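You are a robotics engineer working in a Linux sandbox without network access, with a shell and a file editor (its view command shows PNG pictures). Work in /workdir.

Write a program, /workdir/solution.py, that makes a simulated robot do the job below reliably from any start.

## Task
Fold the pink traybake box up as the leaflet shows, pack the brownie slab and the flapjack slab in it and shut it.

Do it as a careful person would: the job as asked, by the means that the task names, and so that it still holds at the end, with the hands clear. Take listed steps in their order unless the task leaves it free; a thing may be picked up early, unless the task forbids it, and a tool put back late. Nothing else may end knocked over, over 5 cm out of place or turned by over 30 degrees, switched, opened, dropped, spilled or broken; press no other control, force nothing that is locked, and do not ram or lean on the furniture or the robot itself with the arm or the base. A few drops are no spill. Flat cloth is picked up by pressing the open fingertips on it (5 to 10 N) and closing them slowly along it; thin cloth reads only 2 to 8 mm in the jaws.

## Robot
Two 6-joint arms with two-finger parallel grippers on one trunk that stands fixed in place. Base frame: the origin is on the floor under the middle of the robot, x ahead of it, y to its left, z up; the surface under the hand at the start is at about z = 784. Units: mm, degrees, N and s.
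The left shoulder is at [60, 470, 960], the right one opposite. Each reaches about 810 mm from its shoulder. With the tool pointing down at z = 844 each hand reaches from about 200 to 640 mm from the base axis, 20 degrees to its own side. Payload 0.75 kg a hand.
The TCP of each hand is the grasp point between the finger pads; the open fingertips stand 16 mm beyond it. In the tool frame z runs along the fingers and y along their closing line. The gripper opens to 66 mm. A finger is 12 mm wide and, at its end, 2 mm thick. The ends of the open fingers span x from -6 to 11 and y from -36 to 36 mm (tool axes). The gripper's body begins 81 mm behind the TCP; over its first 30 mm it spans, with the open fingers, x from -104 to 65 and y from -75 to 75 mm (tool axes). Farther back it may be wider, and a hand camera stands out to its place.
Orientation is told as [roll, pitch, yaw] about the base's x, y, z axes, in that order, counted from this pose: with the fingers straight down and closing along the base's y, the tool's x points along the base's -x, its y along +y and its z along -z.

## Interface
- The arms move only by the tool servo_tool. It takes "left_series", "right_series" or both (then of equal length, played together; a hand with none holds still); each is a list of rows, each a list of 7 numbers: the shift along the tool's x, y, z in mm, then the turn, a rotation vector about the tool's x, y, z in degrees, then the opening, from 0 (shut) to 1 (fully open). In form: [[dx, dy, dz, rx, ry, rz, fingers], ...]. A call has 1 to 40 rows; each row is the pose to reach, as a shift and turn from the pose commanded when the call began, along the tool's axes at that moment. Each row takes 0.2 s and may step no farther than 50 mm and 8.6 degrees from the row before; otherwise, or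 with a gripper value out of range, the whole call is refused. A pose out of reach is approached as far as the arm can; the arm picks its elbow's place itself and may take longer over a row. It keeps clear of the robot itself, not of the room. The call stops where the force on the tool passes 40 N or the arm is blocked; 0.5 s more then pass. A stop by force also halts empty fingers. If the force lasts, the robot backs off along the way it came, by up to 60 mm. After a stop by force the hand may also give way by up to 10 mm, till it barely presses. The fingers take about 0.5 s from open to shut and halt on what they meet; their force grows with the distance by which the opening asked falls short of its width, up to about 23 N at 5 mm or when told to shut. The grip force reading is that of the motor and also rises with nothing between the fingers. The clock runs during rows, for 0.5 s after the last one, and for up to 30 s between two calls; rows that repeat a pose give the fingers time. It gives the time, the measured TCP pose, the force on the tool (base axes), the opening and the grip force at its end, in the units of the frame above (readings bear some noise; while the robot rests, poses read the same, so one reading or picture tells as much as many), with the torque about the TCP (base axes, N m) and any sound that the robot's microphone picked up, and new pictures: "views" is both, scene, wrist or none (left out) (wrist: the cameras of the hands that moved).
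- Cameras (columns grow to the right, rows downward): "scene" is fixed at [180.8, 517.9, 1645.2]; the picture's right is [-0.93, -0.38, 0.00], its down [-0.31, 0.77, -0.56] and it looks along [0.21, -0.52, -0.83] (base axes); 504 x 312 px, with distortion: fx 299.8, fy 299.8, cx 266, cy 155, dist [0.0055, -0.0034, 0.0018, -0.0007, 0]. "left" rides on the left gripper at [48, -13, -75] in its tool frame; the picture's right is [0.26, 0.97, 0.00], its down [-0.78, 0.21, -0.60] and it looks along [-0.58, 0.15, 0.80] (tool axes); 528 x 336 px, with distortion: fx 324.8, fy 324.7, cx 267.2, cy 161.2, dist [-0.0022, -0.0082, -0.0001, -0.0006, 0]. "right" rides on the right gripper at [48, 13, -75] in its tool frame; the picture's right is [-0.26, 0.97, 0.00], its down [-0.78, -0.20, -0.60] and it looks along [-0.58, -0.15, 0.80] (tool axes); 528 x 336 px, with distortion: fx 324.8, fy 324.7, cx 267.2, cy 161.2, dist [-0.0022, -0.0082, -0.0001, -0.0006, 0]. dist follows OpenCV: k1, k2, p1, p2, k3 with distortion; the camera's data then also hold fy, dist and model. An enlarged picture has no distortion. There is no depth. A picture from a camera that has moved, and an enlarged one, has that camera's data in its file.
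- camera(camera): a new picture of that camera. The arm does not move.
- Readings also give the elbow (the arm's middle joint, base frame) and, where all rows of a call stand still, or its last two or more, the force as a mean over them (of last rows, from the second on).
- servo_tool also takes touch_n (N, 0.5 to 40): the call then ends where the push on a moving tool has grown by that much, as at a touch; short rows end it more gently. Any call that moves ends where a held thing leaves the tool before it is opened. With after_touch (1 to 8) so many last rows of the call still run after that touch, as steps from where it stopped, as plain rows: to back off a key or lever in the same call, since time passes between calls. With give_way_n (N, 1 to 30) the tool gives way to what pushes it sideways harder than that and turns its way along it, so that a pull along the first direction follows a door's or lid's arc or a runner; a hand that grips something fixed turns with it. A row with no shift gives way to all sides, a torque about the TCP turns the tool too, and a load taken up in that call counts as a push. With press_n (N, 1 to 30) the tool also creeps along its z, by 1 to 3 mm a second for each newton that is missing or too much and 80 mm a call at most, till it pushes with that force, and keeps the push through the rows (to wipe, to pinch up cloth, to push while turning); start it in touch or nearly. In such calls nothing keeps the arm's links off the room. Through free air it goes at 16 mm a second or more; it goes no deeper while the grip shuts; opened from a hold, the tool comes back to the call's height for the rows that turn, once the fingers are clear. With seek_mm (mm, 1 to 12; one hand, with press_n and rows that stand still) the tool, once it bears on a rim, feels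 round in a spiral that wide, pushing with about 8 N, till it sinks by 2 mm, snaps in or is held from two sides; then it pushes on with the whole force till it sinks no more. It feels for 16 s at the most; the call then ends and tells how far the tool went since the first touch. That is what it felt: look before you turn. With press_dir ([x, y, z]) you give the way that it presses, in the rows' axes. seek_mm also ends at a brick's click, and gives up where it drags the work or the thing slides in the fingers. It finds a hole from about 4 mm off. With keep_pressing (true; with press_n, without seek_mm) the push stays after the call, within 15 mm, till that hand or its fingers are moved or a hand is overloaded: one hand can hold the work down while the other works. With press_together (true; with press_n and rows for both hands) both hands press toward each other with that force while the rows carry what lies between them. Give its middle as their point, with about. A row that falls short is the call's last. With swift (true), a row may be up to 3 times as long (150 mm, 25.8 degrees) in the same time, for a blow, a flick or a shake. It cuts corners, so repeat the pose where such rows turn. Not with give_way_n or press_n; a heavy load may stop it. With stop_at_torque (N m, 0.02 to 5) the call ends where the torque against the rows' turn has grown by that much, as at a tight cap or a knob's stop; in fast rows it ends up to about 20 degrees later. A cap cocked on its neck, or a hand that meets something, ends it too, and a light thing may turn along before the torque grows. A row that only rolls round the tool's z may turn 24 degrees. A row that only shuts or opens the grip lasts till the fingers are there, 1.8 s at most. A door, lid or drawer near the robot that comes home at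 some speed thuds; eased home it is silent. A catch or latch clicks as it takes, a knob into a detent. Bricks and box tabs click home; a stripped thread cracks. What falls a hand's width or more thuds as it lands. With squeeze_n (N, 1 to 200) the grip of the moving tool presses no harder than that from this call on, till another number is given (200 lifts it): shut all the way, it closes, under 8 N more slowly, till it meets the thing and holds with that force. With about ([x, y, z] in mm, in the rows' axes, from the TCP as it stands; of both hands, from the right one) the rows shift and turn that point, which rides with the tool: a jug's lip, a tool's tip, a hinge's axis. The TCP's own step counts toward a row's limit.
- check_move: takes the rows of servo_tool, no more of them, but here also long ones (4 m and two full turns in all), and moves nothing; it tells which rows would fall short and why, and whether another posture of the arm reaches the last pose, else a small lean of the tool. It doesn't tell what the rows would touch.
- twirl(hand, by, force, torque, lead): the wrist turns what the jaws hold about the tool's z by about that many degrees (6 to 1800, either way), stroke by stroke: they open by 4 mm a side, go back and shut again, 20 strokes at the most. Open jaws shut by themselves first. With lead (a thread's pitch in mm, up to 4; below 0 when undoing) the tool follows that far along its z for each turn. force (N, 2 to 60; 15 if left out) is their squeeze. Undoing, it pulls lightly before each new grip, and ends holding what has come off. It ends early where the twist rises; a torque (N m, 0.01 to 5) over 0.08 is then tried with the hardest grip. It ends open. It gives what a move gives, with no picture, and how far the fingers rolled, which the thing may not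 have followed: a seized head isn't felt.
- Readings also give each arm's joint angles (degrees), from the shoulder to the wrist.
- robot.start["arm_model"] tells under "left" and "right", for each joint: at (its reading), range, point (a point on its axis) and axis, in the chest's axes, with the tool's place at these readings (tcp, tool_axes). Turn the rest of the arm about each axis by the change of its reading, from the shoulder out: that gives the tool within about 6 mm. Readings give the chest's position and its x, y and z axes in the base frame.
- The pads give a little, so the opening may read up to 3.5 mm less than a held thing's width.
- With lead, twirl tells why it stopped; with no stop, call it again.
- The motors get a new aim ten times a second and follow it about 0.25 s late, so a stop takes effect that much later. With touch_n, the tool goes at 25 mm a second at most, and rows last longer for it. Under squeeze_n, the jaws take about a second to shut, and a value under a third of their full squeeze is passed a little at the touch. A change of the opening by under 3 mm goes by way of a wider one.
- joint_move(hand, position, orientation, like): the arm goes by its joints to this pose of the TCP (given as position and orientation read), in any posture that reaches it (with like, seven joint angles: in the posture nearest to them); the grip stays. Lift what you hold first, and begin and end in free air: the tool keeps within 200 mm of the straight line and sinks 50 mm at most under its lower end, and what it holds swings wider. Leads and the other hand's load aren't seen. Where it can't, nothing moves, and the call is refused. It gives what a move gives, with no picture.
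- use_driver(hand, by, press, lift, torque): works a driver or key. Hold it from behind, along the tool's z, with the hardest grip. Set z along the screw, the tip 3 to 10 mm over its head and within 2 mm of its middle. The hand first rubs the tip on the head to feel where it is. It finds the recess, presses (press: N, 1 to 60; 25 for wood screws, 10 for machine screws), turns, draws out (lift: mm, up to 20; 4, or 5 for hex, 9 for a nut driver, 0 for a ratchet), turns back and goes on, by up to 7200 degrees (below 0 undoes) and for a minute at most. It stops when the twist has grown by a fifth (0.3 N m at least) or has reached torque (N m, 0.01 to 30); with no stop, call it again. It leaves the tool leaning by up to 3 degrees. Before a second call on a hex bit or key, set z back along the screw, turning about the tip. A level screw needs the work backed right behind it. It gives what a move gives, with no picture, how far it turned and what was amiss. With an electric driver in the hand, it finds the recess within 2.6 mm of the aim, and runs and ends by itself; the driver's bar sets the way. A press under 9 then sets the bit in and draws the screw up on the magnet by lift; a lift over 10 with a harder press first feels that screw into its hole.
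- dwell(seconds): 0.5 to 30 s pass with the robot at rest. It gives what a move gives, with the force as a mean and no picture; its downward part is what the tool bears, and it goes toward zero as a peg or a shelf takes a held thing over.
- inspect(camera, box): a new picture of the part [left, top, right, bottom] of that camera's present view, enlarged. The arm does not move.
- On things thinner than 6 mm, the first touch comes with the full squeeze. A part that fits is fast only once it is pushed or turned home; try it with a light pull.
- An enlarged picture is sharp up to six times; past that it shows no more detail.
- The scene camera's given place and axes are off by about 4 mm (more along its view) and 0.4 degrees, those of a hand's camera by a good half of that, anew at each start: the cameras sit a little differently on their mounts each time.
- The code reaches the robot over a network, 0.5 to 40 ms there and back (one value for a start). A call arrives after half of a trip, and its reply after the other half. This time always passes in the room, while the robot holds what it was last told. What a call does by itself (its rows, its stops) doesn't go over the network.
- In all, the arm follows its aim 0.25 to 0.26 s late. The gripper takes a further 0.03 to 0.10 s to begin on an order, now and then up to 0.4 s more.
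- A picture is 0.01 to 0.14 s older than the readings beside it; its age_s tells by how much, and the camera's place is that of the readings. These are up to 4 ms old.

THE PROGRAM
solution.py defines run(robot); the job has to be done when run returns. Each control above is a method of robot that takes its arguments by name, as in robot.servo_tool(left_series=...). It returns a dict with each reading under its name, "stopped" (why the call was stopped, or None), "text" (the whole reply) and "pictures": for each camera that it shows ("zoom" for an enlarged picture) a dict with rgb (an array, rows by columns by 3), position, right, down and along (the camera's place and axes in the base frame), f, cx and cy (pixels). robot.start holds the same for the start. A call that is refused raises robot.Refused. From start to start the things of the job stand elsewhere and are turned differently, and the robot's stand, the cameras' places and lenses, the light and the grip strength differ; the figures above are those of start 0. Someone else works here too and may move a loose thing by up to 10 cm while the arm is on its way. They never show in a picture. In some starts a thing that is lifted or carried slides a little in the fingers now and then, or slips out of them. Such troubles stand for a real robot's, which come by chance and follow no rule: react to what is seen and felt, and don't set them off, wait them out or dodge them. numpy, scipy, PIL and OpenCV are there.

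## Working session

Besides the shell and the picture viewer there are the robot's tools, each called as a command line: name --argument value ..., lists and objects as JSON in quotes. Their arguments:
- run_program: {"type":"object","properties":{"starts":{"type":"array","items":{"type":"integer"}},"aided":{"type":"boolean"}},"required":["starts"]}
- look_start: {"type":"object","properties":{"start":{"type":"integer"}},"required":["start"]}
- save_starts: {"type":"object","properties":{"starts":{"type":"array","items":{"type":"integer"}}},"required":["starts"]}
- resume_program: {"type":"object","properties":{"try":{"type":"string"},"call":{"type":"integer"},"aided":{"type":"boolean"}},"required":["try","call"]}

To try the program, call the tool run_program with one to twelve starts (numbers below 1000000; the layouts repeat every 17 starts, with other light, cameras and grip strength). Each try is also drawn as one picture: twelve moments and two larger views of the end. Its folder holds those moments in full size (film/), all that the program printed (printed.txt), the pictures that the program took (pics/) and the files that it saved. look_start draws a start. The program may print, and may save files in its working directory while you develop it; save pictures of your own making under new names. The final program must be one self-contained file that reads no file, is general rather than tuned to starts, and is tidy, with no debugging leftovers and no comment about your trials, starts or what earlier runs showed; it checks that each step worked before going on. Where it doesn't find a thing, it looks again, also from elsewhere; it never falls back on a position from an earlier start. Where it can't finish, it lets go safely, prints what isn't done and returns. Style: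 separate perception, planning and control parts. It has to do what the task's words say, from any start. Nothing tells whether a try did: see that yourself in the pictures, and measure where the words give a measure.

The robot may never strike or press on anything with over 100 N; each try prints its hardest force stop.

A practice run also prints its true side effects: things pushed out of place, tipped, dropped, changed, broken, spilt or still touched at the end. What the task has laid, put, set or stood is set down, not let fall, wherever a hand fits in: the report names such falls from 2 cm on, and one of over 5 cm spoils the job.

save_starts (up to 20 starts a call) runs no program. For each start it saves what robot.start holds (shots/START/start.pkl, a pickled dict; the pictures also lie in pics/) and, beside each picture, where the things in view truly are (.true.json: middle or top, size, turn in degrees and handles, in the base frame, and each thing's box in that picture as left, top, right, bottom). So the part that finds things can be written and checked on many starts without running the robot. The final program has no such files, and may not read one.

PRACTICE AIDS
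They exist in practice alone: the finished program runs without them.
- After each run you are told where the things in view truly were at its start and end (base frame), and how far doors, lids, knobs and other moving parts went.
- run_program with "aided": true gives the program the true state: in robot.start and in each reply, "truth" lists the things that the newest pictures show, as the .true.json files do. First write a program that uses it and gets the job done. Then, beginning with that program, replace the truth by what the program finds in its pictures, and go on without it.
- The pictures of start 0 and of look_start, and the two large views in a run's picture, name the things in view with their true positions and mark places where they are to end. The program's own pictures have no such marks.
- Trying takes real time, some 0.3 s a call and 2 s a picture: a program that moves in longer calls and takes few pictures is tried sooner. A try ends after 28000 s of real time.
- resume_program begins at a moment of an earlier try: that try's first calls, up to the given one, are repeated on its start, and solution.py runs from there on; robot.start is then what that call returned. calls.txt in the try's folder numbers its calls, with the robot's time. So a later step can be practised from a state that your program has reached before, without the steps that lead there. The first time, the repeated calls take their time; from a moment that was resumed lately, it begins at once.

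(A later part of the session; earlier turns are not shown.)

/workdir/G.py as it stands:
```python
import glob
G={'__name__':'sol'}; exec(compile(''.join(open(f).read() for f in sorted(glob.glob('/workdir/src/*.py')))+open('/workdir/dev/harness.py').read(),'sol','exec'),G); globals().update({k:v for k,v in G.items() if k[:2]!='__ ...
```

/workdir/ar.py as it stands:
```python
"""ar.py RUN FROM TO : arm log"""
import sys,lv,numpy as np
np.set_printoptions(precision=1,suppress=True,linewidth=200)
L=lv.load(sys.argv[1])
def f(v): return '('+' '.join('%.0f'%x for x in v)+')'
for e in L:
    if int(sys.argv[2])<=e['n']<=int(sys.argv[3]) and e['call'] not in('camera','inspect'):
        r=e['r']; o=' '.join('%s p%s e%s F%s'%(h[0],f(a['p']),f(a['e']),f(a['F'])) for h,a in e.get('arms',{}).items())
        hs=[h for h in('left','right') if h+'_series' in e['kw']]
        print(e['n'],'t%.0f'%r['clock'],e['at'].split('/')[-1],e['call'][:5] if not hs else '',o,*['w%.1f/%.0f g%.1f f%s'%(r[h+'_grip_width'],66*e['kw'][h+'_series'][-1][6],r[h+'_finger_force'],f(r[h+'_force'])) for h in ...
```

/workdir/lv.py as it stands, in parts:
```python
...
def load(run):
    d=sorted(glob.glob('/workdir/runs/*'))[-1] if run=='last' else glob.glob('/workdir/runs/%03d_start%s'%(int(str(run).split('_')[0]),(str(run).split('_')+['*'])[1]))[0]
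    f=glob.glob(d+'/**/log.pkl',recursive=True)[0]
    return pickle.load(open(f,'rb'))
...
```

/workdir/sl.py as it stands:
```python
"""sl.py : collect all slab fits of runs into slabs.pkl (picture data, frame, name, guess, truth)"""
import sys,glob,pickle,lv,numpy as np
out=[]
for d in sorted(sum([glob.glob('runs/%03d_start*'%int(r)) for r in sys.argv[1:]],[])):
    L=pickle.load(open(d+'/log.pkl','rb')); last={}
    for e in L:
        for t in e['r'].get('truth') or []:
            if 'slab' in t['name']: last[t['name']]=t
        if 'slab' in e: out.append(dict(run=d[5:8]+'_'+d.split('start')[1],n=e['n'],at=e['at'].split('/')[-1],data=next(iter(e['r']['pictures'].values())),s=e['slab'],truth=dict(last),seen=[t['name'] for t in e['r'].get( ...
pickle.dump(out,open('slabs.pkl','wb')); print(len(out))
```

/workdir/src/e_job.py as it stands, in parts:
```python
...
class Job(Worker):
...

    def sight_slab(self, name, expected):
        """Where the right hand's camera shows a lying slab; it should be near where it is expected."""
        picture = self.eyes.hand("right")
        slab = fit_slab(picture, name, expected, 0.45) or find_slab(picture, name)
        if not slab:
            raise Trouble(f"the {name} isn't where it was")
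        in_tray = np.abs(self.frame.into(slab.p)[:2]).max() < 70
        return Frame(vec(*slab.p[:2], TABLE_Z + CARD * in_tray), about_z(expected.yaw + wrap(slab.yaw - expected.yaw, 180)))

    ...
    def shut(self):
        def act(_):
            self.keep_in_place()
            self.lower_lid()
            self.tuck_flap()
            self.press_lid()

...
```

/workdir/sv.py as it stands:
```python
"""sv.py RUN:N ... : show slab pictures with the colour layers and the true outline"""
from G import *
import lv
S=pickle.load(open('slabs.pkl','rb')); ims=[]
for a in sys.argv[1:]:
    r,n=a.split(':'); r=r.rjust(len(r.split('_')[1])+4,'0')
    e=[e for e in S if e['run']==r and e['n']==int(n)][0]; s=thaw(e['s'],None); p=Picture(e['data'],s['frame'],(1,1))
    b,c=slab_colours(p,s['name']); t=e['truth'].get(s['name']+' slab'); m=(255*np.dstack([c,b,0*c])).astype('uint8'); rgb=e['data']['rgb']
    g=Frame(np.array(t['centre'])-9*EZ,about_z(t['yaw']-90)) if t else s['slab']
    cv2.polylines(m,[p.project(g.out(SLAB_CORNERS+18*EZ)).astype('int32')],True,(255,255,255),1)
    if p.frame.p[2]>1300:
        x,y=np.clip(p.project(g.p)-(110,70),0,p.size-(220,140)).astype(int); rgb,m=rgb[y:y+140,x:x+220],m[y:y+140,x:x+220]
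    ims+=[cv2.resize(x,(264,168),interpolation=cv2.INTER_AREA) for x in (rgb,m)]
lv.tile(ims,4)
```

run_program --starts '[35,39,43,47,49,46,23,25]' --aided true

```text
start 35: the program ran to its end; ended at 1188 s after 644 calls; force stops 0; side effects: none; picture: runs/049_start35/film.png
truly, at the start (base frame, mm): pink traybake box middle [423.0, 185.0, 785.0], turned -28.0 degrees; brownie slab middle [377.0, -137.0, 793.0], turned -18.0 degrees; pink traybake box inside top [424.0, 186.0, 787.0], turned -28.0 degrees; flapjack slab middle [548.0, -92.0, 793.0], turned 26.0 degrees; pink traybake box left front ear middle [277.0, 146.0, 785.0], turned to -0.0 degrees (shut 90.0, open 0.0); pink traybake box left side middle [325.0, 237.0, 785.0], turned to -0.0 degrees (shut 90.0, open 0.0); pink traybake box front wall middle [374.0, 91.0, 785.0], turned to -0.0 degrees (shut 90.0, open 0.0); pink traybake box wall top middle [358.0, 62.0, 785.0], turned to -0.0 degrees (shut 90.0, open 0.0); pink traybake box inner wall middle [343.0, 33.0, 785.0], turned to -0.0 degrees (shut 90.0, open 0.0); pink traybake box left back ear middle [373.0, 327.0, 785.0], turned to 0.0 degrees (shut 90.0, open 0.0); pink traybake box back wall middle [473.0, 279.0, 785.0], turned to -0.0 degrees (shut 90.0, open 0.0); pink traybake box right front ear middle [474.0, 43.0, 785.0], turned to -0.0 degrees (shut 90.0, open 0.0); pink traybake box right side middle [522.0, 133.0, 785.0], turned to -0.0 degrees (shut 90.0, open 0.0); pink traybake box right back ear middle [569.0, 224.0, 785.0], turned to 0.0 degrees (shut 90.0, open 0.0); pink traybake box left lid wing middle [433.0, 418.0, 785.0], turned to 0.0 degrees (shut 90.0, open 0.0); pink traybake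 box lid middle [520.0, 368.0, 785.0], turned to 0.0 degrees (shut 90.0, open 0.0)
truly, at the end (base frame, mm): pink traybake box middle [402.0, -36.0, 785.0], turned -2.0 degrees; pink traybake box wall top middle [399.0, -110.0, 845.0], turned to 80.3 degrees (shut 90.0, open 0.0); pink traybake box front wall middle [399.0, -113.0, 815.0], turned to 89.6 degrees (shut 90.0, open 0.0); pink traybake box inner wall middle [400.0, -106.0, 816.0], turned to 98.9 degrees (shut 90.0, open 0.0); pink traybake box left back ear middle [352.0, 39.0, 815.0], turned to 89.5 degrees (shut 90.0, open 0.0); pink traybake box back wall middle [404.0, 41.0, 815.0], turned to 88.0 degrees (shut 90.0, open 0.0); pink traybake box lid middle [402.0, -29.0, 841.0], turned to 94.6 degrees (shut 90.0, open 0.0); pink traybake box left side middle [320.0, -34.0, 815.0], turned to 89.7 degrees (shut 90.0, open 0.0)
truly, parts that move: pink traybake box left front ear turns from 90 (shut) to 0 (open) degrees: -0 at the start, -39.7 to 146.3 on the way, 89.6 at the end; pink traybake box left side turns from 90 (shut) to 0 (open) degrees: -0 at the start, -0 to 149.7 on the way, 89.7 at the end; pink traybake box front wall turns from 90 (shut) to 0 (open) degrees: -0 at the start, -0.2 to 90.4 on the way, 89.6 at the end; pink traybake box wall top turns from 90 (shut) to 0 (open) degrees: -0 at the start, -0 to 96.5 on the way, 80.3 at the end; pink traybake box inner wall turns from 90 (shut) to 0 (open) degrees: -0 at the start, -0 to 103.7 on the way, 98.9 at the end; pink traybake box left back ear turns from 90 (shut) to 0 (open) degrees: 0 at the start, -39.6 to 145.7 on the way, 89.5 at the end; pink traybake box back wall turns from 90 (shut) to 0 (open) degrees: -0 at the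 start, -0.4 to 90.4 on the way, 88 at the end; pink traybake box right front ear turns from 90 (shut) to 0 (open) degrees: -0 at the start, -27.7 to 150.8 on the way, 89.6 at the end

start 39: the program ran to its end; ended at 1202 s after 632 calls; force stops 0; side effects: none; picture: runs/049_start39/film.png
truly, at the start (base frame, mm): pink traybake box middle [383.0, 44.0, 785.0], turned -20.0 degrees; brownie slab middle [400.0, -236.0, 793.0], turned 171.0 degrees; pink traybake box inside top [384.0, 45.0, 787.0], turned -20.0 degrees; flapjack slab middle [558.0, -186.0, 793.0], turned -142.0 degrees; pink traybake box left side middle [279.0, 82.0, 785.0], turned to -0.0 degrees (shut 90.0, open 0.0); pink traybake box front wall middle [347.0, -56.0, 785.0], turned to -0.0 degrees (shut 90.0, open 0.0); pink traybake box back wall middle [420.0, 144.0, 785.0], turned to -0.0 degrees (shut 90.0, open 0.0); pink traybake box left front ear middle [244.0, -15.0, 785.0], turned to -0.0 degrees (shut 90.0, open 0.0); pink traybake box left back ear middle [314.0, 178.0, 785.0], turned to 0.0 degrees (shut 90.0, open 0.0); pink traybake box wall top middle [336.0, -87.0, 785.0], turned to -0.0 degrees (shut 90.0, open 0.0); pink traybake box right side middle [488.0, 6.0, 785.0], turned to -0.0 degrees (shut 90.0, open 0.0); pink traybake box inner wall middle [325.0, -118.0, 785.0], turned to 0.0 degrees (shut 90.0, open 0.0); pink traybake box right front ear middle [453.0, -91.0, 785.0], turned to -0.0 degrees (shut 90.0, open 0.0); pink traybake box right back ear middle [523.0, 102.0, 785.0], turned to 0.0 degrees (shut 90.0, open 0.0); pink traybake box lid middle [454.0, 239.0, 785.0], turned to 0.0 degrees (shut 90.0, open 0.0); pink traybake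 box left lid wing middle [362.0, 276.0, 785.0], turned to 0.0 degrees (shut 90.0, open 0.0)
truly, at the end (base frame, mm): bundled apron middle [418.0, 702.0, 844.0], turned -82.0 degrees; bundled apron middle [420.0, 715.0, 806.0], turned -90.0 degrees; pink traybake box wall top middle [401.0, -98.0, 845.0], turned to 80.5 degrees (shut 90.0, open 0.0); pink traybake box front wall middle [401.0, -101.0, 815.0], turned to 89.6 degrees (shut 90.0, open 0.0); pink traybake box inner wall middle [401.0, -94.0, 816.0], turned to 98.7 degrees (shut 90.0, open 0.0); pink traybake box lid flap middle [402.0, -89.0, 813.0], turned to 85.5 degrees (shut 90.0, open 0.0); pink traybake box left back ear middle [354.0, 51.0, 815.0], turned to 89.5 degrees (shut 90.0, open 0.0); pink traybake box back wall middle [407.0, 53.0, 815.0], turned to 88.0 degrees (shut 90.0, open 0.0)
truly, parts that move: pink traybake box left side turns from 90 (shut) to 0 (open) degrees: -0 at the start, -0 to 147.1 on the way, 89.7 at the end; pink traybake box front wall turns from 90 (shut) to 0 (open) degrees: -0 at the start, -0.2 to 90.4 on the way, 89.6 at the end; pink traybake box back wall turns from 90 (shut) to 0 (open) degrees: -0 at the start, -0.3 to 90.4 on the way, 88 at the end; pink traybake box left front ear turns from 90 (shut) to 0 (open) degrees: -0 at the start, -28.2 to 145.7 on the way, 89.6 at the end; pink traybake box left back ear turns from 90 (shut) to 0 (open) degrees: 0 at the start, -28.1 to 145 on the way, 89.5 at the end; pink traybake box wall top turns from 90 (shut) to 0 (open) degrees: -0 at the start, -0 to 97.3 on the way, 80.5 at the end; pink traybake box right side turns from 90 (shut) to 0 (open) degrees: -0 at the start, -0 to 147.2 on the way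, 89.7 at the end; pink traybake box inner wall turns from 90 (shut) to 0 (open) degrees: 0 at the start, 0 to 108.8 on the way, 98.7 at the end

start 43: the program ran to its end; ended at 1132 s after 617 calls; force stops 0; side effects: none; picture: runs/049_start43/film.png
truly, at the start (base frame, mm): pink traybake box middle [421.0, 159.0, 785.0], turned -17.0 degrees; brownie slab middle [415.0, -131.0, 793.0], turned 153.0 degrees; pink traybake box inside top [421.0, 161.0, 787.0], turned -17.0 degrees; flapjack slab middle [616.0, -102.0, 793.0], turned -138.0 degrees; pink traybake box left side middle [315.0, 192.0, 785.0], turned to -0.0 degrees (shut 90.0, open 0.0); pink traybake box left back ear middle [345.0, 290.0, 785.0], turned to 0.0 degrees (shut 90.0, open 0.0); pink traybake box back wall middle [452.0, 261.0, 785.0], turned to -0.0 degrees (shut 90.0, open 0.0); pink traybake box left front ear middle [285.0, 93.0, 785.0], turned to -0.0 degrees (shut 90.0, open 0.0); pink traybake box left lid wing middle [387.0, 390.0, 785.0], turned to 0.0 degrees (shut 90.0, open 0.0); pink traybake box front wall middle [390.0, 58.0, 785.0], turned to -0.0 degrees (shut 90.0, open 0.0); pink traybake box lid middle [481.0, 358.0, 785.0], turned to 0.0 degrees (shut 90.0, open 0.0); pink traybake box right side middle [527.0, 127.0, 785.0], turned to -0.0 degrees (shut 90.0, open 0.0); pink traybake box wall top middle [380.0, 26.0, 785.0], turned to -0.0 degrees (shut 90.0, open 0.0); pink traybake box right back ear middle [557.0, 225.0, 785.0], turned to 0.0 degrees (shut 90.0, open 0.0); pink traybake box inner wall middle [371.0, -5.0, 785.0], turned to -0.0 degrees (shut 90.0, open 0.0); pink traybake box right lid wing middle [577.0,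 332.0, 785.0], turned to 0.0 degrees (shut 90.0, open 0.0)
truly, at the end (base frame, mm): pink traybake box middle [408.0, -32.0, 785.0], turned 0.0 degrees; pink traybake box wall top middle [407.0, -105.0, 845.0], turned to 79.1 degrees (shut 90.0, open 0.0); pink traybake box front wall middle [407.0, -109.0, 815.0], turned to 89.6 degrees (shut 90.0, open 0.0); pink traybake box inner wall middle [407.0, -102.0, 816.0], turned to 100.1 degrees (shut 90.0, open 0.0); bundled apron middle [418.0, 802.0, 844.0], turned -82.0 degrees; pink traybake box left back ear middle [356.0, 42.0, 815.0], turned to 89.5 degrees (shut 90.0, open 0.0); pink traybake box back wall middle [408.0, 46.0, 815.0], turned to 88.0 degrees (shut 90.0, open 0.0); bundled apron middle [420.0, 815.0, 806.0], turned -90.0 degrees; pink traybake box lid middle [408.0, -25.0, 841.0], turned to 94.6 degrees (shut 90.0, open 0.0); pink traybake box left side middle [326.0, -31.0, 815.0], turned to 89.7 degrees (shut 90.0, open 0.0)
truly, parts that move: pink traybake box left side turns from 90 (shut) to 0 (open) degrees: -0 at the start, -0 to 146.1 on the way, 89.7 at the end; pink traybake box left back ear turns from 90 (shut) to 0 (open) degrees: 0 at the start, -27.1 to 144.1 on the way, 89.5 at the end; pink traybake box back wall turns from 90 (shut) to 0 (open) degrees: -0 at the start, -0.3 to 90.4 on the way, 88 at the end; pink traybake box left front ear turns from 90 (shut) to 0 (open) degrees: -0 at the start, -27.1 to 147.3 on the way, 89.6 at the end; pink traybake box left lid wing turns from 90 (shut) to 0 (open) degrees: 0 at the start, 0 to 161.2 on the way, 95.8 at the end; pink traybake box front wall turns from 90 (shut) to 0 (open) degrees: -0 at the start, -0.7 to 90.4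 on the way, 89.6 at the end; pink traybake box lid turns from 90 (shut) to 0 (open) degrees: 0 at the start, -2.6 to 94.6 on the way, 94.6 at the end; pink traybake box right side turns from 90 (shut) to 0 (open) degrees: -0 at the start, -0 to 145.7 on the way, 89.7 at the end

start 47: the program ran to its end; ended at 1202 s after 632 calls; force stops 0; side effects: none; picture: runs/049_start47/film.png
truly, at the start (base frame, mm): pink traybake box middle [423.0, 193.0, 785.0], turned -2.0 degrees; brownie slab middle [308.0, -47.0, 793.0], turned 98.0 degrees; pink traybake box inside top [423.0, 195.0, 787.0], turned -2.0 degrees; flapjack slab middle [595.0, -38.0, 793.0], turned -132.0 degrees; pink traybake box back wall middle [426.0, 299.0, 785.0], turned to -0.0 degrees (shut 90.0, open 0.0); pink traybake box lid middle [429.0, 400.0, 785.0], turned to 0.0 degrees (shut 90.0, open 0.0); pink traybake box left lid wing middle [330.0, 407.0, 785.0], turned to 0.0 degrees (shut 90.0, open 0.0); pink traybake box left back ear middle [315.0, 299.0, 785.0], turned to 0.0 degrees (shut 90.0, open 0.0); pink traybake box right lid wing middle [529.0, 401.0, 785.0], turned to 0.0 degrees (shut 90.0, open 0.0); pink traybake box right back ear middle [537.0, 292.0, 785.0], turned to 0.0 degrees (shut 90.0, open 0.0); pink traybake box lid flap middle [432.0, 496.0, 785.0], turned to 0.0 degrees (shut 90.0, open 0.0); pink traybake box left side middle [312.0, 196.0, 785.0], turned to -0.0 degrees (shut 90.0, open 0.0); pink traybake box right side middle [534.0, 190.0, 785.0], turned to -0.0 degrees (shut 90.0, open 0.0); pink traybake box front wall middle [420.0, 87.0, 785.0], turned to -0.0 degrees (shut 90.0, open 0.0); pink traybake box left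 front ear middle [309.0, 94.0, 785.0], turned to -0.0 degrees (shut 90.0, open 0.0); pink traybake box right front ear middle [531.0, 87.0, 785.0], turned to -0.0 degrees (shut 90.0, open 0.0)
truly, at the end (base frame, mm): pink traybake box wall top middle [414.0, -110.0, 845.0], turned to 81.9 degrees (shut 90.0, open 0.0); pink traybake box front wall middle [414.0, -113.0, 815.0], turned to 89.6 degrees (shut 90.0, open 0.0); pink traybake box back wall middle [410.0, 41.0, 815.0], turned to 88.0 degrees (shut 90.0, open 0.0); pink traybake box left back ear middle [358.0, 36.0, 815.0], turned to 89.5 degrees (shut 90.0, open 0.0); pink traybake box left side middle [331.0, -38.0, 815.0], turned to 89.7 degrees (shut 90.0, open 0.0); pink traybake box lid middle [412.0, -29.0, 841.0], turned to 94.6 degrees (shut 90.0, open 0.0); pink traybake box left lid wing middle [337.0, -34.0, 818.0], turned to 95.4 degrees (shut 90.0, open 0.0)
truly, parts that move: pink traybake box back wall turns from 90 (shut) to 0 (open) degrees: -0 at the start, -0.3 to 90.4 on the way, 88 at the end; pink traybake box lid turns from 90 (shut) to 0 (open) degrees: 0 at the start, -2.6 to 94.6 on the way, 94.6 at the end; pink traybake box left lid wing turns from 90 (shut) to 0 (open) degrees: 0 at the start, 0 to 160.6 on the way, 95.4 at the end; pink traybake box left back ear turns from 90 (shut) to 0 (open) degrees: 0 at the start, -33.4 to 145 on the way, 89.5 at the end; pink traybake box right lid wing turns from 90 (shut) to 0 (open) degrees: 0 at the start, 0 to 154 on the way, 91 at the end; pink traybake box right back ear turns from 90 (shut) to 0 (open) degrees: 0 at the start, -53.2 to 152 on the way, 89.5 at the end; pink traybake box lid flap turns from 90 (shut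) to 0 (open) degrees: 0 at the start, 0 to 115.8 on the way, 85.3 at the end; pink traybake box left side turns from 90 (shut) to 0 (open) degrees: -0 at the start, -0 to 148.2 on the way, 89.7 at the end

start 49: the program ran to its end; ended at 1178 s after 623 calls; force stops 0; side effects: none; picture: runs/049_start49/film.png
truly, at the start (base frame, mm): pink traybake box middle [439.0, 98.0, 785.0], turned -8.0 degrees; brownie slab middle [360.0, -165.0, 793.0], turned 13.0 degrees; pink traybake box inside top [439.0, 100.0, 787.0], turned -8.0 degrees; flapjack slab middle [609.0, -148.0, 793.0], turned -152.0 degrees; pink traybake box left side middle [329.0, 113.0, 785.0], turned to -0.0 degrees (shut 90.0, open 0.0); pink traybake box left back ear middle [343.0, 215.0, 785.0], turned to 0.0 degrees (shut 90.0, open 0.0); pink traybake box back wall middle [453.0, 203.0, 785.0], turned to -0.0 degrees (shut 90.0, open 0.0); pink traybake box left front ear middle [315.0, 11.0, 785.0], turned to -0.0 degrees (shut 90.0, open 0.0); pink traybake box left lid wing middle [369.0, 320.0, 785.0], turned to 0.0 degrees (shut 90.0, open 0.0); pink traybake box front wall middle [424.0, -7.0, 785.0], turned to -0.0 degrees (shut 90.0, open 0.0); pink traybake box lid middle [467.0, 303.0, 785.0], turned to 0.0 degrees (shut 90.0, open 0.0); pink traybake box wall top middle [420.0, -40.0, 785.0], turned to -0.0 degrees (shut 90.0, open 0.0); pink traybake box right side middle [549.0, 83.0, 785.0], turned to -0.0 degrees (shut 90.0, open 0.0); pink traybake box right back ear middle [563.0, 184.0, 785.0], turned to 0.0 degrees (shut 90.0, open 0.0); pink traybake box inner wall middle [415.0, -72.0, 785.0], turned to -0.0 degrees (shut 90.0, open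 0.0); pink traybake box right front ear middle [535.0, -19.0, 785.0], turned to -0.0 degrees (shut 90.0, open 0.0)
truly, at the end (base frame, mm): pink traybake box wall top middle [399.0, -113.0, 845.0], turned to 81.2 degrees (shut 90.0, open 0.0); bundled apron middle [418.0, 752.0, 844.0], turned -82.0 degrees; pink traybake box front wall middle [399.0, -116.0, 815.0], turned to 89.6 degrees (shut 90.0, open 0.0); pink traybake box inner wall middle [399.0, -109.0, 816.0], turned to 98.0 degrees (shut 90.0, open 0.0); bundled apron middle [420.0, 765.0, 806.0], turned -90.0 degrees; pink traybake box left back ear middle [350.0, 35.0, 815.0], turned to 89.5 degrees (shut 90.0, open 0.0); pink traybake box back wall middle [402.0, 38.0, 815.0], turned to 88.0 degrees (shut 90.0, open 0.0); pink traybake box lid middle [401.0, -32.0, 841.0], turned to 94.6 degrees (shut 90.0, open 0.0); pink traybake box left side middle [319.0, -38.0, 815.0], turned to 89.7 degrees (shut 90.0, open 0.0)
truly, parts that move: pink traybake box left side turns from 90 (shut) to 0 (open) degrees: -0 at the start, -0 to 147.3 on the way, 89.7 at the end; pink traybake box left back ear turns from 90 (shut) to 0 (open) degrees: 0 at the start, -28.9 to 145.7 on the way, 89.5 at the end; pink traybake box back wall turns from 90 (shut) to 0 (open) degrees: -0 at the start, -0.6 to 90.4 on the way, 88 at the end; pink traybake box left front ear turns from 90 (shut) to 0 (open) degrees: -0 at the start, -29 to 145.5 on the way, 89.6 at the end; pink traybake box left lid wing turns from 90 (shut) to 0 (open) degrees: 0 at the start, 0 to 158.8 on the way, 94.7 at the end; pink traybake box front wall turns from 90 (shut) to 0 (open) degrees: -0 at the start, -0.6 to 90.4 on the way,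 89.6 at the end; pink traybake box lid turns from 90 (shut) to 0 (open) degrees: 0 at the start, -2.6 to 94.6 on the way, 94.6 at the end; pink traybake box wall top turns from 90 (shut) to 0 (open) degrees: -0 at the start, -0 to 97.8 on the way, 81.2 at the end

start 46: the program ran to its end; ended at 1215 s after 672 calls; force stops 0; side effects: none; picture: runs/049_start46/film.png
truly, at the start (base frame, mm): pink traybake box middle [472.0, 204.0, 785.0], turned 31.0 degrees; brownie slab middle [359.0, -60.0, 793.0], turned 11.0 degrees; pink traybake box inside top [471.0, 206.0, 787.0], turned 31.0 degrees; flapjack slab middle [492.0, -80.0, 793.0], turned 17.0 degrees; pink traybake box left back ear middle [324.0, 234.0, 785.0], turned to 0.0 degrees (shut 90.0, open 0.0); pink traybake box left side middle [377.0, 147.0, 785.0], turned to -0.0 degrees (shut 90.0, open 0.0); pink traybake box back wall middle [417.0, 295.0, 785.0], turned to -0.0 degrees (shut 90.0, open 0.0); pink traybake box left lid wing middle [278.0, 333.0, 785.0], turned to 0.0 degrees (shut 90.0, open 0.0); pink traybake box lid middle [365.0, 381.0, 785.0], turned to 0.0 degrees (shut 90.0, open 0.0); pink traybake box left front ear middle [431.0, 59.0, 785.0], turned to -0.0 degrees (shut 90.0, open 0.0); pink traybake box right back ear middle [514.0, 350.0, 785.0], turned to 0.0 degrees (shut 90.0, open 0.0); pink traybake box front wall middle [528.0, 114.0, 785.0], turned to -0.0 degrees (shut 90.0, open 0.0); pink traybake box right side middle [567.0, 262.0, 785.0], turned to -0.0 degrees (shut 90.0, open 0.0); pink traybake box right lid wing middle [448.0, 436.0, 785.0], turned to 0.0 degrees (shut 90.0, open 0.0); pink traybake box wall top middle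 [545.0, 86.0, 785.0], turned to -0.0 degrees (shut 90.0, open 0.0); pink traybake box lid flap middle [315.0, 464.0, 785.0], turned to 0.0 degrees (shut 90.0, open 0.0)
truly, at the end (base frame, mm): pink traybake box middle [405.0, -30.0, 785.0], turned 0.0 degrees; pink traybake box wall top middle [405.0, -103.0, 844.0], turned to 86.2 degrees (shut 90.0, open 0.0); pink traybake box front wall middle [405.0, -106.0, 815.0], turned to 89.5 degrees (shut 90.0, open 0.0); pink traybake box inner wall middle [405.0, -99.0, 815.0], turned to 93.1 degrees (shut 90.0, open 0.0); pink traybake box left back ear middle [352.0, 44.0, 815.0], turned to 89.5 degrees (shut 90.0, open 0.0); pink traybake box back wall middle [405.0, 48.0, 815.0], turned to 88.0 degrees (shut 90.0, open 0.0); pink traybake box lid middle [405.0, -23.0, 841.0], turned to 94.4 degrees (shut 90.0, open 0.0)
truly, parts that move: pink traybake box left back ear turns from 90 (shut) to 0 (open) degrees: 0 at the start, -28.2 to 145 on the way, 89.5 at the end; pink traybake box left side turns from 90 (shut) to 0 (open) degrees: -0 at the start, -0 to 147.1 on the way, 89.7 at the end; pink traybake box back wall turns from 90 (shut) to 0 (open) degrees: -0 at the start, -0.9 to 90.4 on the way, 88 at the end; pink traybake box left lid wing turns from 90 (shut) to 0 (open) degrees: 0 at the start, 0 to 158.6 on the way, 94.6 at the end; pink traybake box lid turns from 90 (shut) to 0 (open) degrees: 0 at the start, -2.6 to 94.6 on the way, 94.4 at the end; pink traybake box left front ear turns from 90 (shut) to 0 (open) degrees: -0 at the start, -28.3 to 146.4 on the way, 89.6 at the end; pink traybake box right back ear turns from 90 (shut) to 0 (open) degrees: 0 at the start, -30.1 to 147 on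 the way, 89.5 at the end; pink traybake box front wall turns from 90 (shut) to 0 (open) degrees: -0 at the start, -0.5 to 90.4 on the way, 89.5 at the end

start 23: the program ran to its end; ended at 1273 s after 690 calls; force stops 0; side effects: none; picture: runs/049_start23/film.png
truly, at the start (base frame, mm): pink traybake box middle [369.0, 133.0, 785.0], turned -10.0 degrees; brownie slab middle [342.0, -185.0, 793.0], turned 34.0 degrees; pink traybake box inside top [370.0, 134.0, 787.0], turned -10.0 degrees; flapjack slab middle [477.0, -157.0, 793.0], turned -172.0 degrees; pink traybake box left side middle [260.0, 152.0, 785.0], turned to -0.0 degrees (shut 90.0, open 0.0); pink traybake box front wall middle [351.0, 28.0, 785.0], turned to -0.0 degrees (shut 90.0, open 0.0); pink traybake box left front ear middle [242.0, 51.0, 785.0], turned to -0.0 degrees (shut 90.0, open 0.0); pink traybake box back wall middle [388.0, 237.0, 785.0], turned to -0.0 degrees (shut 90.0, open 0.0); pink traybake box left back ear middle [278.0, 253.0, 785.0], turned to 0.0 degrees (shut 90.0, open 0.0); pink traybake box wall top middle [345.0, -4.0, 785.0], turned to -0.0 degrees (shut 90.0, open 0.0); pink traybake box right side middle [479.0, 113.0, 785.0], turned to -0.0 degrees (shut 90.0, open 0.0); pink traybake box inner wall middle [339.0, -36.0, 785.0], turned to -0.0 degrees (shut 90.0, open 0.0); pink traybake box right front ear middle [461.0, 12.0, 785.0], turned to -0.0 degrees (shut 90.0, open 0.0); pink traybake box right back ear middle [497.0, 214.0, 785.0], turned to 0.0 degrees (shut 90.0, open 0.0); pink traybake box lid middle [406.0, 337.0, 785.0], turned to 0.0 degrees (shut 90.0, open 0.0); pink traybake box left lid wing middle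 [308.0, 357.0, 785.0], turned to 0.0 degrees (shut 90.0, open 0.0)
truly, at the end (base frame, mm): pink traybake box middle [402.0, -30.0, 785.0], turned 0.0 degrees; bundled apron middle [418.0, 752.0, 844.0], turned -82.0 degrees; pink traybake box wall top middle [402.0, -103.0, 845.0], turned to 80.7 degrees (shut 90.0, open 0.0); pink traybake box left front ear middle [350.0, -103.0, 815.0], turned to 89.6 degrees (shut 90.0, open 0.0); pink traybake box front wall middle [402.0, -106.0, 815.0], turned to 89.6 degrees (shut 90.0, open 0.0); pink traybake box inner wall middle [402.0, -99.0, 816.0], turned to 98.5 degrees (shut 90.0, open 0.0); pink traybake box lid flap middle [402.0, -95.0, 813.0], turned to 85.2 degrees (shut 90.0, open 0.0); bundled apron middle [420.0, 765.0, 806.0], turned -90.0 degrees; pink traybake box back wall middle [402.0, 48.0, 815.0], turned to 88.0 degrees (shut 90.0, open 0.0); pink traybake box left back ear middle [350.0, 44.0, 815.0], turned to 89.5 degrees (shut 90.0, open 0.0)
truly, parts that move: pink traybake box left side turns from 90 (shut) to 0 (open) degrees: -0 at the start, -0 to 149.7 on the way, 89.8 at the end; pink traybake box front wall turns from 90 (shut) to 0 (open) degrees: -0 at the start, -0.2 to 90.4 on the way, 89.6 at the end; pink traybake box left front ear turns from 90 (shut) to 0 (open) degrees: -0 at the start, -39.9 to 144.7 on the way, 89.6 at the end; pink traybake box back wall turns from 90 (shut) to 0 (open) degrees: -0 at the start, -0.4 to 90.4 on the way, 88 at the end; pink traybake box left back ear turns from 90 (shut) to 0 (open) degrees: 0 at the start, -39.8 to 145.7 on the way, 89.5 at the end; pink traybake box wall top turns from 90 (shut) to 0 (open) degrees: -0 at the start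, -0 to 96.6 on the way, 80.7 at the end; pink traybake box right side turns from 90 (shut) to 0 (open) degrees: -0 at the start, -0 to 146.9 on the way, 89.7 at the end; pink traybake box inner wall turns from 90 (shut) to 0 (open) degrees: -0 at the start, -0 to 105 on the way, 98.5 at the end

start 25: the program ran to its end; ended at 1143 s after 612 calls; force stops 0; side effects: none; picture: runs/049_start25/film.png
truly, at the start (base frame, mm): pink traybake box middle [370.0, 143.0, 785.0], turned -6.0 degrees; brownie slab middle [328.0, -135.0, 793.0], turned 177.0 degrees; pink traybake box inside top [370.0, 145.0, 787.0], turned -6.0 degrees; flapjack slab middle [547.0, -148.0, 793.0], turned 0.0 degrees; pink traybake box left side middle [259.0, 155.0, 785.0], turned to -0.0 degrees (shut 90.0, open 0.0); pink traybake box front wall middle [358.0, 38.0, 785.0], turned to -0.0 degrees (shut 90.0, open 0.0); pink traybake box left front ear middle [248.0, 53.0, 785.0], turned to -0.0 degrees (shut 90.0, open 0.0); pink traybake box back wall middle [381.0, 249.0, 785.0], turned to -0.0 degrees (shut 90.0, open 0.0); pink traybake box wall top middle [355.0, 5.0, 785.0], turned to -0.0 degrees (shut 90.0, open 0.0); pink traybake box left back ear middle [270.0, 257.0, 785.0], turned to 0.0 degrees (shut 90.0, open 0.0); pink traybake box right side middle [480.0, 132.0, 785.0], turned to -0.0 degrees (shut 90.0, open 0.0); pink traybake box inner wall middle [351.0, -27.0, 785.0], turned to 0.0 degrees (shut 90.0, open 0.0); pink traybake box right front ear middle [469.0, 30.0, 785.0], turned to -0.0 degrees (shut 90.0, open 0.0); pink traybake box right back ear middle [491.0, 234.0, 785.0], turned to 0.0 degrees (shut 90.0, open 0.0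); pink traybake box lid middle [392.0, 350.0, 785.0], turned to 0.0 degrees (shut 90.0, open 0.0); pink traybake box left lid wing middle [293.0, 364.0, 785.0], turned to 0.0 degrees (shut 90.0, open 0.0)
truly, at the end (base frame, mm): pink traybake box wall top middle [401.0, -109.0, 845.0], turned to 80.6 degrees (shut 90.0, open 0.0); pink traybake box front wall middle [401.0, -112.0, 815.0], turned to 89.6 degrees (shut 90.0, open 0.0); pink traybake box inner wall middle [402.0, -105.0, 816.0], turned to 98.6 degrees (shut 90.0, open 0.0); pink traybake box lid flap middle [402.0, -100.0, 813.0], turned to 85.2 degrees (shut 90.0, open 0.0); bundled apron middle [418.0, 802.0, 844.0], turned -82.0 degrees; pink traybake box left back ear middle [351.0, 39.0, 815.0], turned to 89.5 degrees (shut 90.0, open 0.0); pink traybake box back wall middle [403.0, 43.0, 815.0], turned to 88.0 degrees (shut 90.0, open 0.0); bundled apron middle [420.0, 815.0, 806.0], turned -90.0 degrees
truly, parts that move: pink traybake box left side turns from 90 (shut) to 0 (open) degrees: -0 at the start, -0 to 147.5 on the way, 89.7 at the end; pink traybake box front wall turns from 90 (shut) to 0 (open) degrees: -0 at the start, -0.3 to 90.4 on the way, 89.6 at the end; pink traybake box left front ear turns from 90 (shut) to 0 (open) degrees: -0 at the start, -30.2 to 145.9 on the way, 89.6 at the end; pink traybake box back wall turns from 90 (shut) to 0 (open) degrees: -0 at the start, -1 to 90.4 on the way, 88 at the end; pink traybake box wall top turns from 90 (shut) to 0 (open) degrees: -0 at the start, -0 to 96.6 on the way, 80.6 at the end; pink traybake box left back ear turns from 90 (shut) to 0 (open) degrees: 0 at the start, -30.1 to 146.4 on the way, 89.5 at the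 end; pink traybake box right side turns from 90 (shut) to 0 (open) degrees: -0 at the start, -0 to 146.2 on the way, 89.7 at the end; pink traybake box inner wall turns from 90 (shut) to 0 (open) degrees: 0 at the start, 0 to 104.7 on the way, 98.6 at the end
```

```bash
cd /workdir; mkdir -p keep/r49 && cp src/* keep/r49/; for d in runs/049*; do echo -n "${d:9}: "; grep -a "Trouble\|EXC\|LOST\|poor\|err \|pinch\|press_li\|sight_sl . (-\?[23]. -\?[0-9] " $d/out.txt | sed -e 's/pinch //; s/sight_sl //; s/press_li //; s/^ *[0-9]* //; s/ERR\[[^]]*\]//' | cut -c1-100 | tr '\n' '|' ; echo; done
```

```text
start23: NS=12|FS=12|IW=9|b (-28 2 -0.0)|Trouble while trying to pack the flapjack: the flapjack isn't where it was|f (26 4 -0.5)  tilt 0|f (26 5 0.6)|NW=14|FW=12|FL=13|L=95(-4~0) FL=85|
start25: NS=12|FS=12|IW=10|b (-27 2 -0.0)|Trouble while trying to pack the flapjack: the flapjack isn't where it was|f (26 7 -0.1)  tilt 0|f (26 4 -0.0)|NW=14|FW=6|FL=13|L=95(-4~0) FL=85(+5~10)|
start35: NS=12|FS=12|IW=9|b (-30 3 0.6)|Trouble while trying to pack the flapjack: the flapjack isn't where it was|f (25 6 0.6)  tilt 0|f (28 2 -0.6)|NW=14|FW=5|FW=17|FL=14|(403 -35 -1.9) L=95(-4~0) FL=85(-9~1)|
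start39: NS=12|FS=12|IW=10|b (-29 2 0.7)|Trouble while trying to pack the flapjack: the flapjack isn't where it was|f (26 2 0.6)|NW=14|FW=14|FL=13|L=95(-41~2) FL=85(-100~6) NW=96(-7~1)|(405 -27 -2.6) FL=86(-10~0)|
start43: NS=12|FS=12|IW=10|b (-27 2 0.6)|Trouble while trying to pack the flapjack: the flapjack isn't where it was|f (27 6 0.9)  tilt 0|f (28 -0 -0.0)|NW=14|FW=14|FL=14|L=95(-5~0) FL=85(-9~1)|
start46: NS=12|FS=12|IW=10|b (-26 4 0.0)|Trouble while trying to pack the flapjack: the flapjack isn't where it was|carry r [ 32 -28  40] err [ 5  9 32] w44|Trouble while trying to pack the flapjack: a pose was out of reach|back_off r [ 21 -68  42] err [ -9  -9 -42] w63|rise r [ 21 -69  50] err [ -8 -11 -41] w63|pick_up r [ 31 -20  27] err [-1  6 17] w53|pick_up r [ 30 -19  27] err [-2  7 16] w44|f (29 -5 0.6)|NW=13|FW=13|FL=14|L=94(-7~1) FL=85(+5~10) FBE=90(-11~1)|
start47: NS=12|FS=12|IW=11|b (-30 2 -1.2)|Trouble while carrying the flapjack: stopped in row 8 (right hand): the held thing left the tool; th|Trouble while trying to pack the flapjack: the flapjack isn't in the jaws|f (28 0 0.6)|NW=14|FW=12|FL=14|raise_ba BW=43? L=9 FL=61 poor225/378|L=95(-4~0) FL=85(-9~1) FBE=90(-11~1)|
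start49: NS=12|FS=12|IW=9(+3~1)|b (-27 4 0.6)|Trouble while trying to pack the flapjack: the flapjack isn't where it was|f (27 4 -0.6)  tilt 0|f (27 5 0.6)|NW=14|FW=14|FL=13|L=95(-4~0) FL=85(+5~10)|
```

View /workdir/runs/049_start23/film.png

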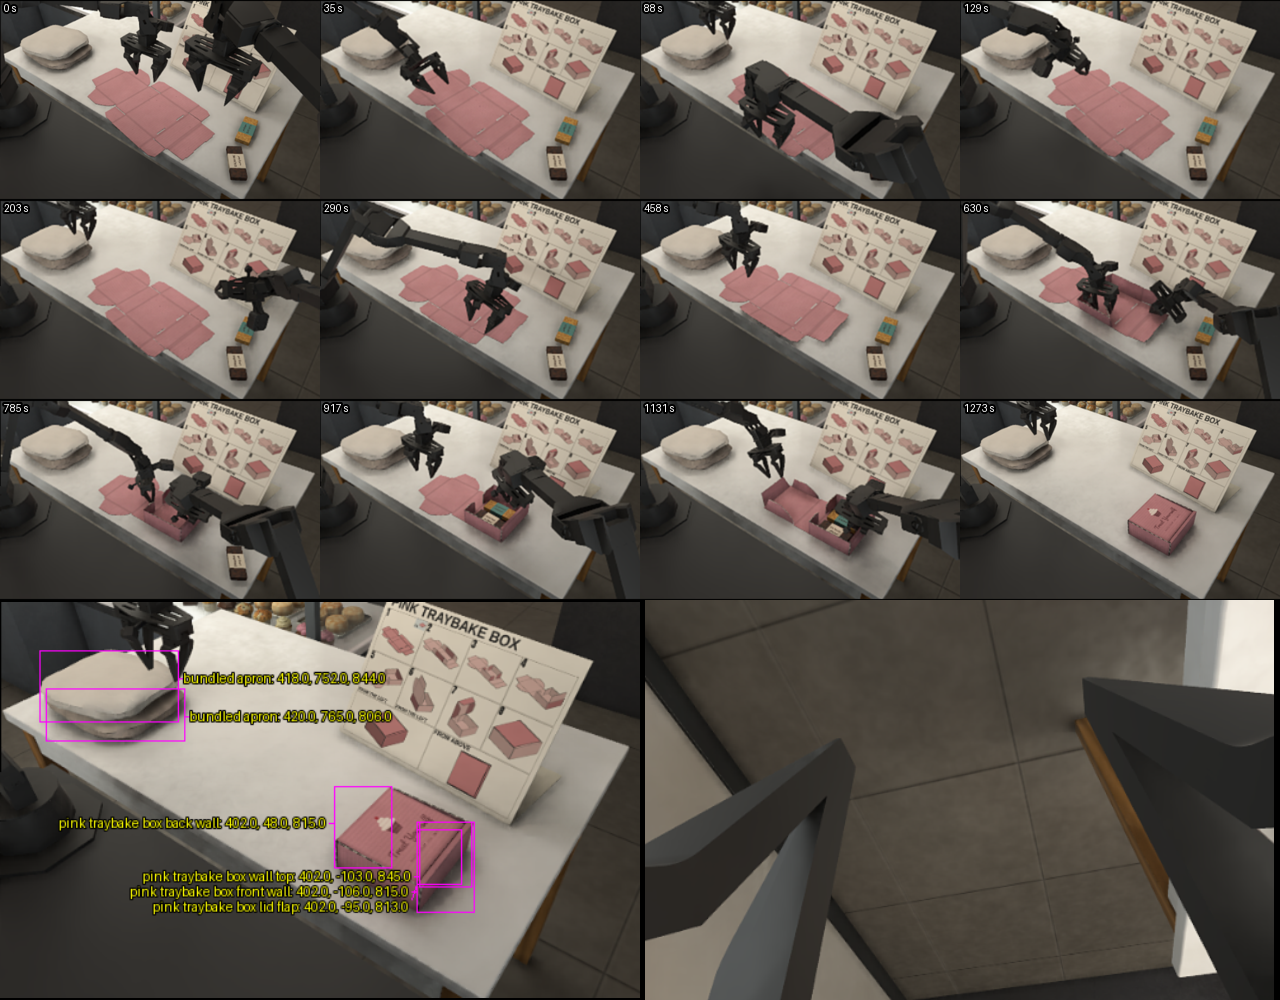

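```bash
cd /workdir
sed -n '/== pack/,/== fold_lid/p' runs/049_start46/out.txt | cut -c1-200 | tail -22; sed -n '/== pack/,/== fold_lid/p' runs/049_start47/out.txt | cut -c1-110 | tail -9
```

```text
Trouble while trying to pack the flapjack: the flapjack isn't where it was
  412 pack FBE=76
  414 pack_sla f (28 29 -3.2) ERR[-0.9  7.  -3.  -2.4] tilt 0
  418 sight_sl f (27 23 -1.3) ERR[-0.9  1.4 -3.  -0.5] tilt 0
  429 carry f (32 -47 -3.3) ERR[ 3.9  1.5 11.  -0.4] tilt 1
  432 carry r [ 32 -28  40] err [ 5  9 32] w44
  STOP 433 pack/pack_slab/set_down ["right hand out of reach, approached as far as the arm can: row 1 (row 1: the arm can't take that pose from thi"]
Trouble while trying to pack the flapjack: a pose was out of reach
  441 back_off r [ 21 -68  42] err [ -9  -9 -42] w63
  442 rise r [ 21 -69  50] err [ -8 -11 -41] w63
  449 pack (393 40 2.6) WT=90 IW=90 FBE=76
  459 drag (395 69 0.6)
  469 pack_sla f none
  475 pack_sla f (52 -31 29.4) ERR[ 19.9   2.6 -35.   29.6] tilt 38
  478 sight_sl f (28 -23 10.8) ERR[ -4.1  10.1 -35.   11. ] tilt 38
  480 sight_sl f (34 -27 5.2) ERR[  1.3   6.2 -32.2   5.4] tilt 38
  483 sight_sl f (32 -28 0.8) ERR[ -0.    5.1 -31.2   1. ] tilt 38
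  484 pick_up r [ 31 -20  27] err [-1  6 17] w53
  485 pick_up r [ 30 -19  27] err [-2  7 16] w44
  491 carry f (26 -7 5.0) ERR[  0.8   1.7 -13.    4.6] tilt 38
  498 sight_sl f (29 -5 0.6)
== fold_lid_panels 501 t847
  STOP 410 pack_slab/set_down/carry ['stopped in row 8 (right hand): the held thing left the tool; the command
Trouble while carrying the flapjack: stopped in row 8 (right hand): the held thing left the tool; the commande
Trouble while trying to pack the flapjack: the flapjack isn't in the jaws
  427 pack NBE=85(-85~0) FBE=78
  429 pack_sla f (24 26 -1.3) ERR[-0.1  3.7 -3.   0.5] tilt 0
  433 sight_sl f (23 24 -1.9) ERR[-1.5  1.9 -3.  -0.1] tilt 0
  444 carry f (26 7 1.2)
  451 sight_sl f (28 0 0.6)
== fold_lid_panels 454 t820
```

```bash
cd /workdir && python3 ar.py 49_46 392 401 | cut -c1-110; python3 ar.py 49_47 405 411 | cut -c1-130; python3 - <<'E'
from G import *
import lv
for r,a,b in (('49_46',388,432),('49_47',400,430)):
    for e in lv.load(r):
        if a<=e['n']<=b:
            for t in e['r'].get('truth') or []:
                if t['name']=='flapjack slab' and e['r'].get('pictures'): print(r,e['n'],t['centre'],t['yaw'],t.get('tilt'),end=' | ')
E
python3 sl.py 49; python3 sv.py 49_46:395 49_46:429 49_46:475 49_47:407
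```

```text
393 t716 carry  r p(26 22 33) e(-1 -1 -3) F(0 0 0) w44.9/33 g2.7 f(8 9 -1)  
394 t718 settle  r p(27 24 42) e(0 1 6) F(0 0 0) w44.9/33 g2.7 f(1 2 0)  
395 t719 carry  r p(27 24 17) e(1 1 5) F(0 0 -1) w44.9/33 g3.0 f(-7 -9 0)  
396 t720 set_down   w50.9/51 g0.2 f(2 1 0)  
397 t721 set_down   w50.9/51 g0.0 f(2 1 -0) 200 
398 t723 rise  r p(27 24 99) e(0 1 8) F(0 0 0) w50.9/51 g0.1 f(-4 -6 -2)  
400 t724 back_off   w66.0/66 g0.0 f(-0 1 0)  
401 t724 back_off   w66.0/66 g0.1 f(0 -1 -0) 200 
407 t764 carry  r p(25 7 92) e(-1 2 2) F(0 0 0) w44.9/33 g3.3 f(-1 -2 -1)  
408 t765 settle  r p(26 5 87) e(-1 0 -3) F(0 0 0) w44.9/33 g3.3 f(3 2 -1)  
410 t767 carry   w35.0/33 g0.2 f(2 3 -1)  stopped in row 8 (right hand): the held thing left the tool;
411 t769 set_down dwell   
49_46 388 [492.0, -79.0, 793.0] 17.0 0 | 49_46 392 [428.0, 87.0, 864.0] 93.0 1 | 49_46 399 [428.0, 107.0, 796.0] 93.0 0 | 49_46 411 [428.0, 107.0, 796.0] 93.0 0 | 49_46 412 [428.0, 107.0, 796.0] 93.0 0 | 49_46 414 [428.0, 107.0, 796.0] 93.0 0 | 49_46 418 [428.0, 107.0, 796.0] 93.0 0 | 49_46 421 [428.0, 107.0, 796.0] 93.0 0 | 49_46 425 [430.0, 107.0, 796.0] 93.0 0 | 49_46 426 [430.0, 107.0, 796.0] 93.0 0 | 49_46 429 [433.0, 39.0, 862.0] 91.0 1 | 49_47 401 [595.0, -38.0, 793.0] -132.0 0 | 49_47 405 [594.0, -37.0, 793.0] -132.0 0 | 49_47 406 [594.0, -37.0, 793.0] -132.0 0 | 49_47 409 [431.0, 71.0, 866.0] -91.0 0 | 49_47 426 [430.0, 95.0, 796.0] -92.0 0 | 49_47 427 [430.0, 95.0, 796.0] -92.0 0 | 49_47 429 [430.0, 95.0, 796.0] -92.0 0 | 139Traceback (most recent call last):
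  File "/workdir/sv.py", line 7, in <module>
    e=[e for e in S if e['run']==r and e['n']==int(n)][0]; s=thaw(e['s'],None); p=Picture(e['data'],s['frame'],(1,1))
      ~~~~~~~~~~~~~~~~~~~~~~~~~~~~~~~~~~~~~~~~~~~~~~~~^^^
IndexError: list index out of range
```

```bash
cd /workdir && grep -a "carry [bf]" runs/049*/out.txt | cut -c15-16,26-90; python3 sv.py 49_46:392 49_47:409 49_46:429 49_46:475
```

```text
23  447 carry b (-25 0 -1.9) ERR[ 1.  -0.  -3.  -1.4] tilt 1
23  477 carry f (26 -1 -2.5) ERR[-1.6  0.5  2.  -3. ] tilt 0
23  514 carry f (30 1 -0.1) ERR[ 2.   0.8  3.  -0.5] tilt 0
25  371 carry b (-27 5 -1.2)
25  399 carry f (23 -3 -1.8) ERR[-2.9 -2.1  3.  -1.7] tilt 0
25  436 carry f (28 2 -0.6)
35  383 carry b (-28 3 -1.3)
35  410 carry f (26 2 -1.2)
35  457 carry f (27 2 -0.6)
39  364 carry b (-26 1 -0.6)
39  392 carry f (24 -12 -0.7) ERR[-5.4 -9.3  6.  -0.1] tilt 0
39  429 carry f (30 1 -1.2) ERR[ 1.4  1.5  7.  -1.3] tilt 0
43  366 carry b (-22 2 0.0) ERR[5.1 3.3 7.  0.3] tilt 0
43  394 carry f (26 1 -1.3)
43  442 carry f (28 4 -0.6)
46  365 carry b (-26 2 -0.6)
46  392 carry f (18 -15 -0.7) ERR[ -7.6 -15.8   9.    0.1] tilt 1
46  429 carry f (32 -47 -3.3) ERR[ 3.9  1.5 11.  -0.4] tilt 1
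46  491 carry f (26 -7 5.0) ERR[  0.8   1.7 -13.    4.6] tilt 38
47  370 carry b (-24 5 -2.6) ERR[ 2.8  1.7  6.  -0.7] tilt 4
47  409 carry f (23 -15 -0.7) ERR[ -2.7 -12.8   7.    0.2] tilt 0
47  444 carry f (26 7 1.2)
49  383 carry b (-26 -1 -1.9)
49  410 carry f (28 1 -2.5)
49  447 carry f (25 1 1.9) ERR[-2.5 -1.  -9.   2.1] tilt 1
```

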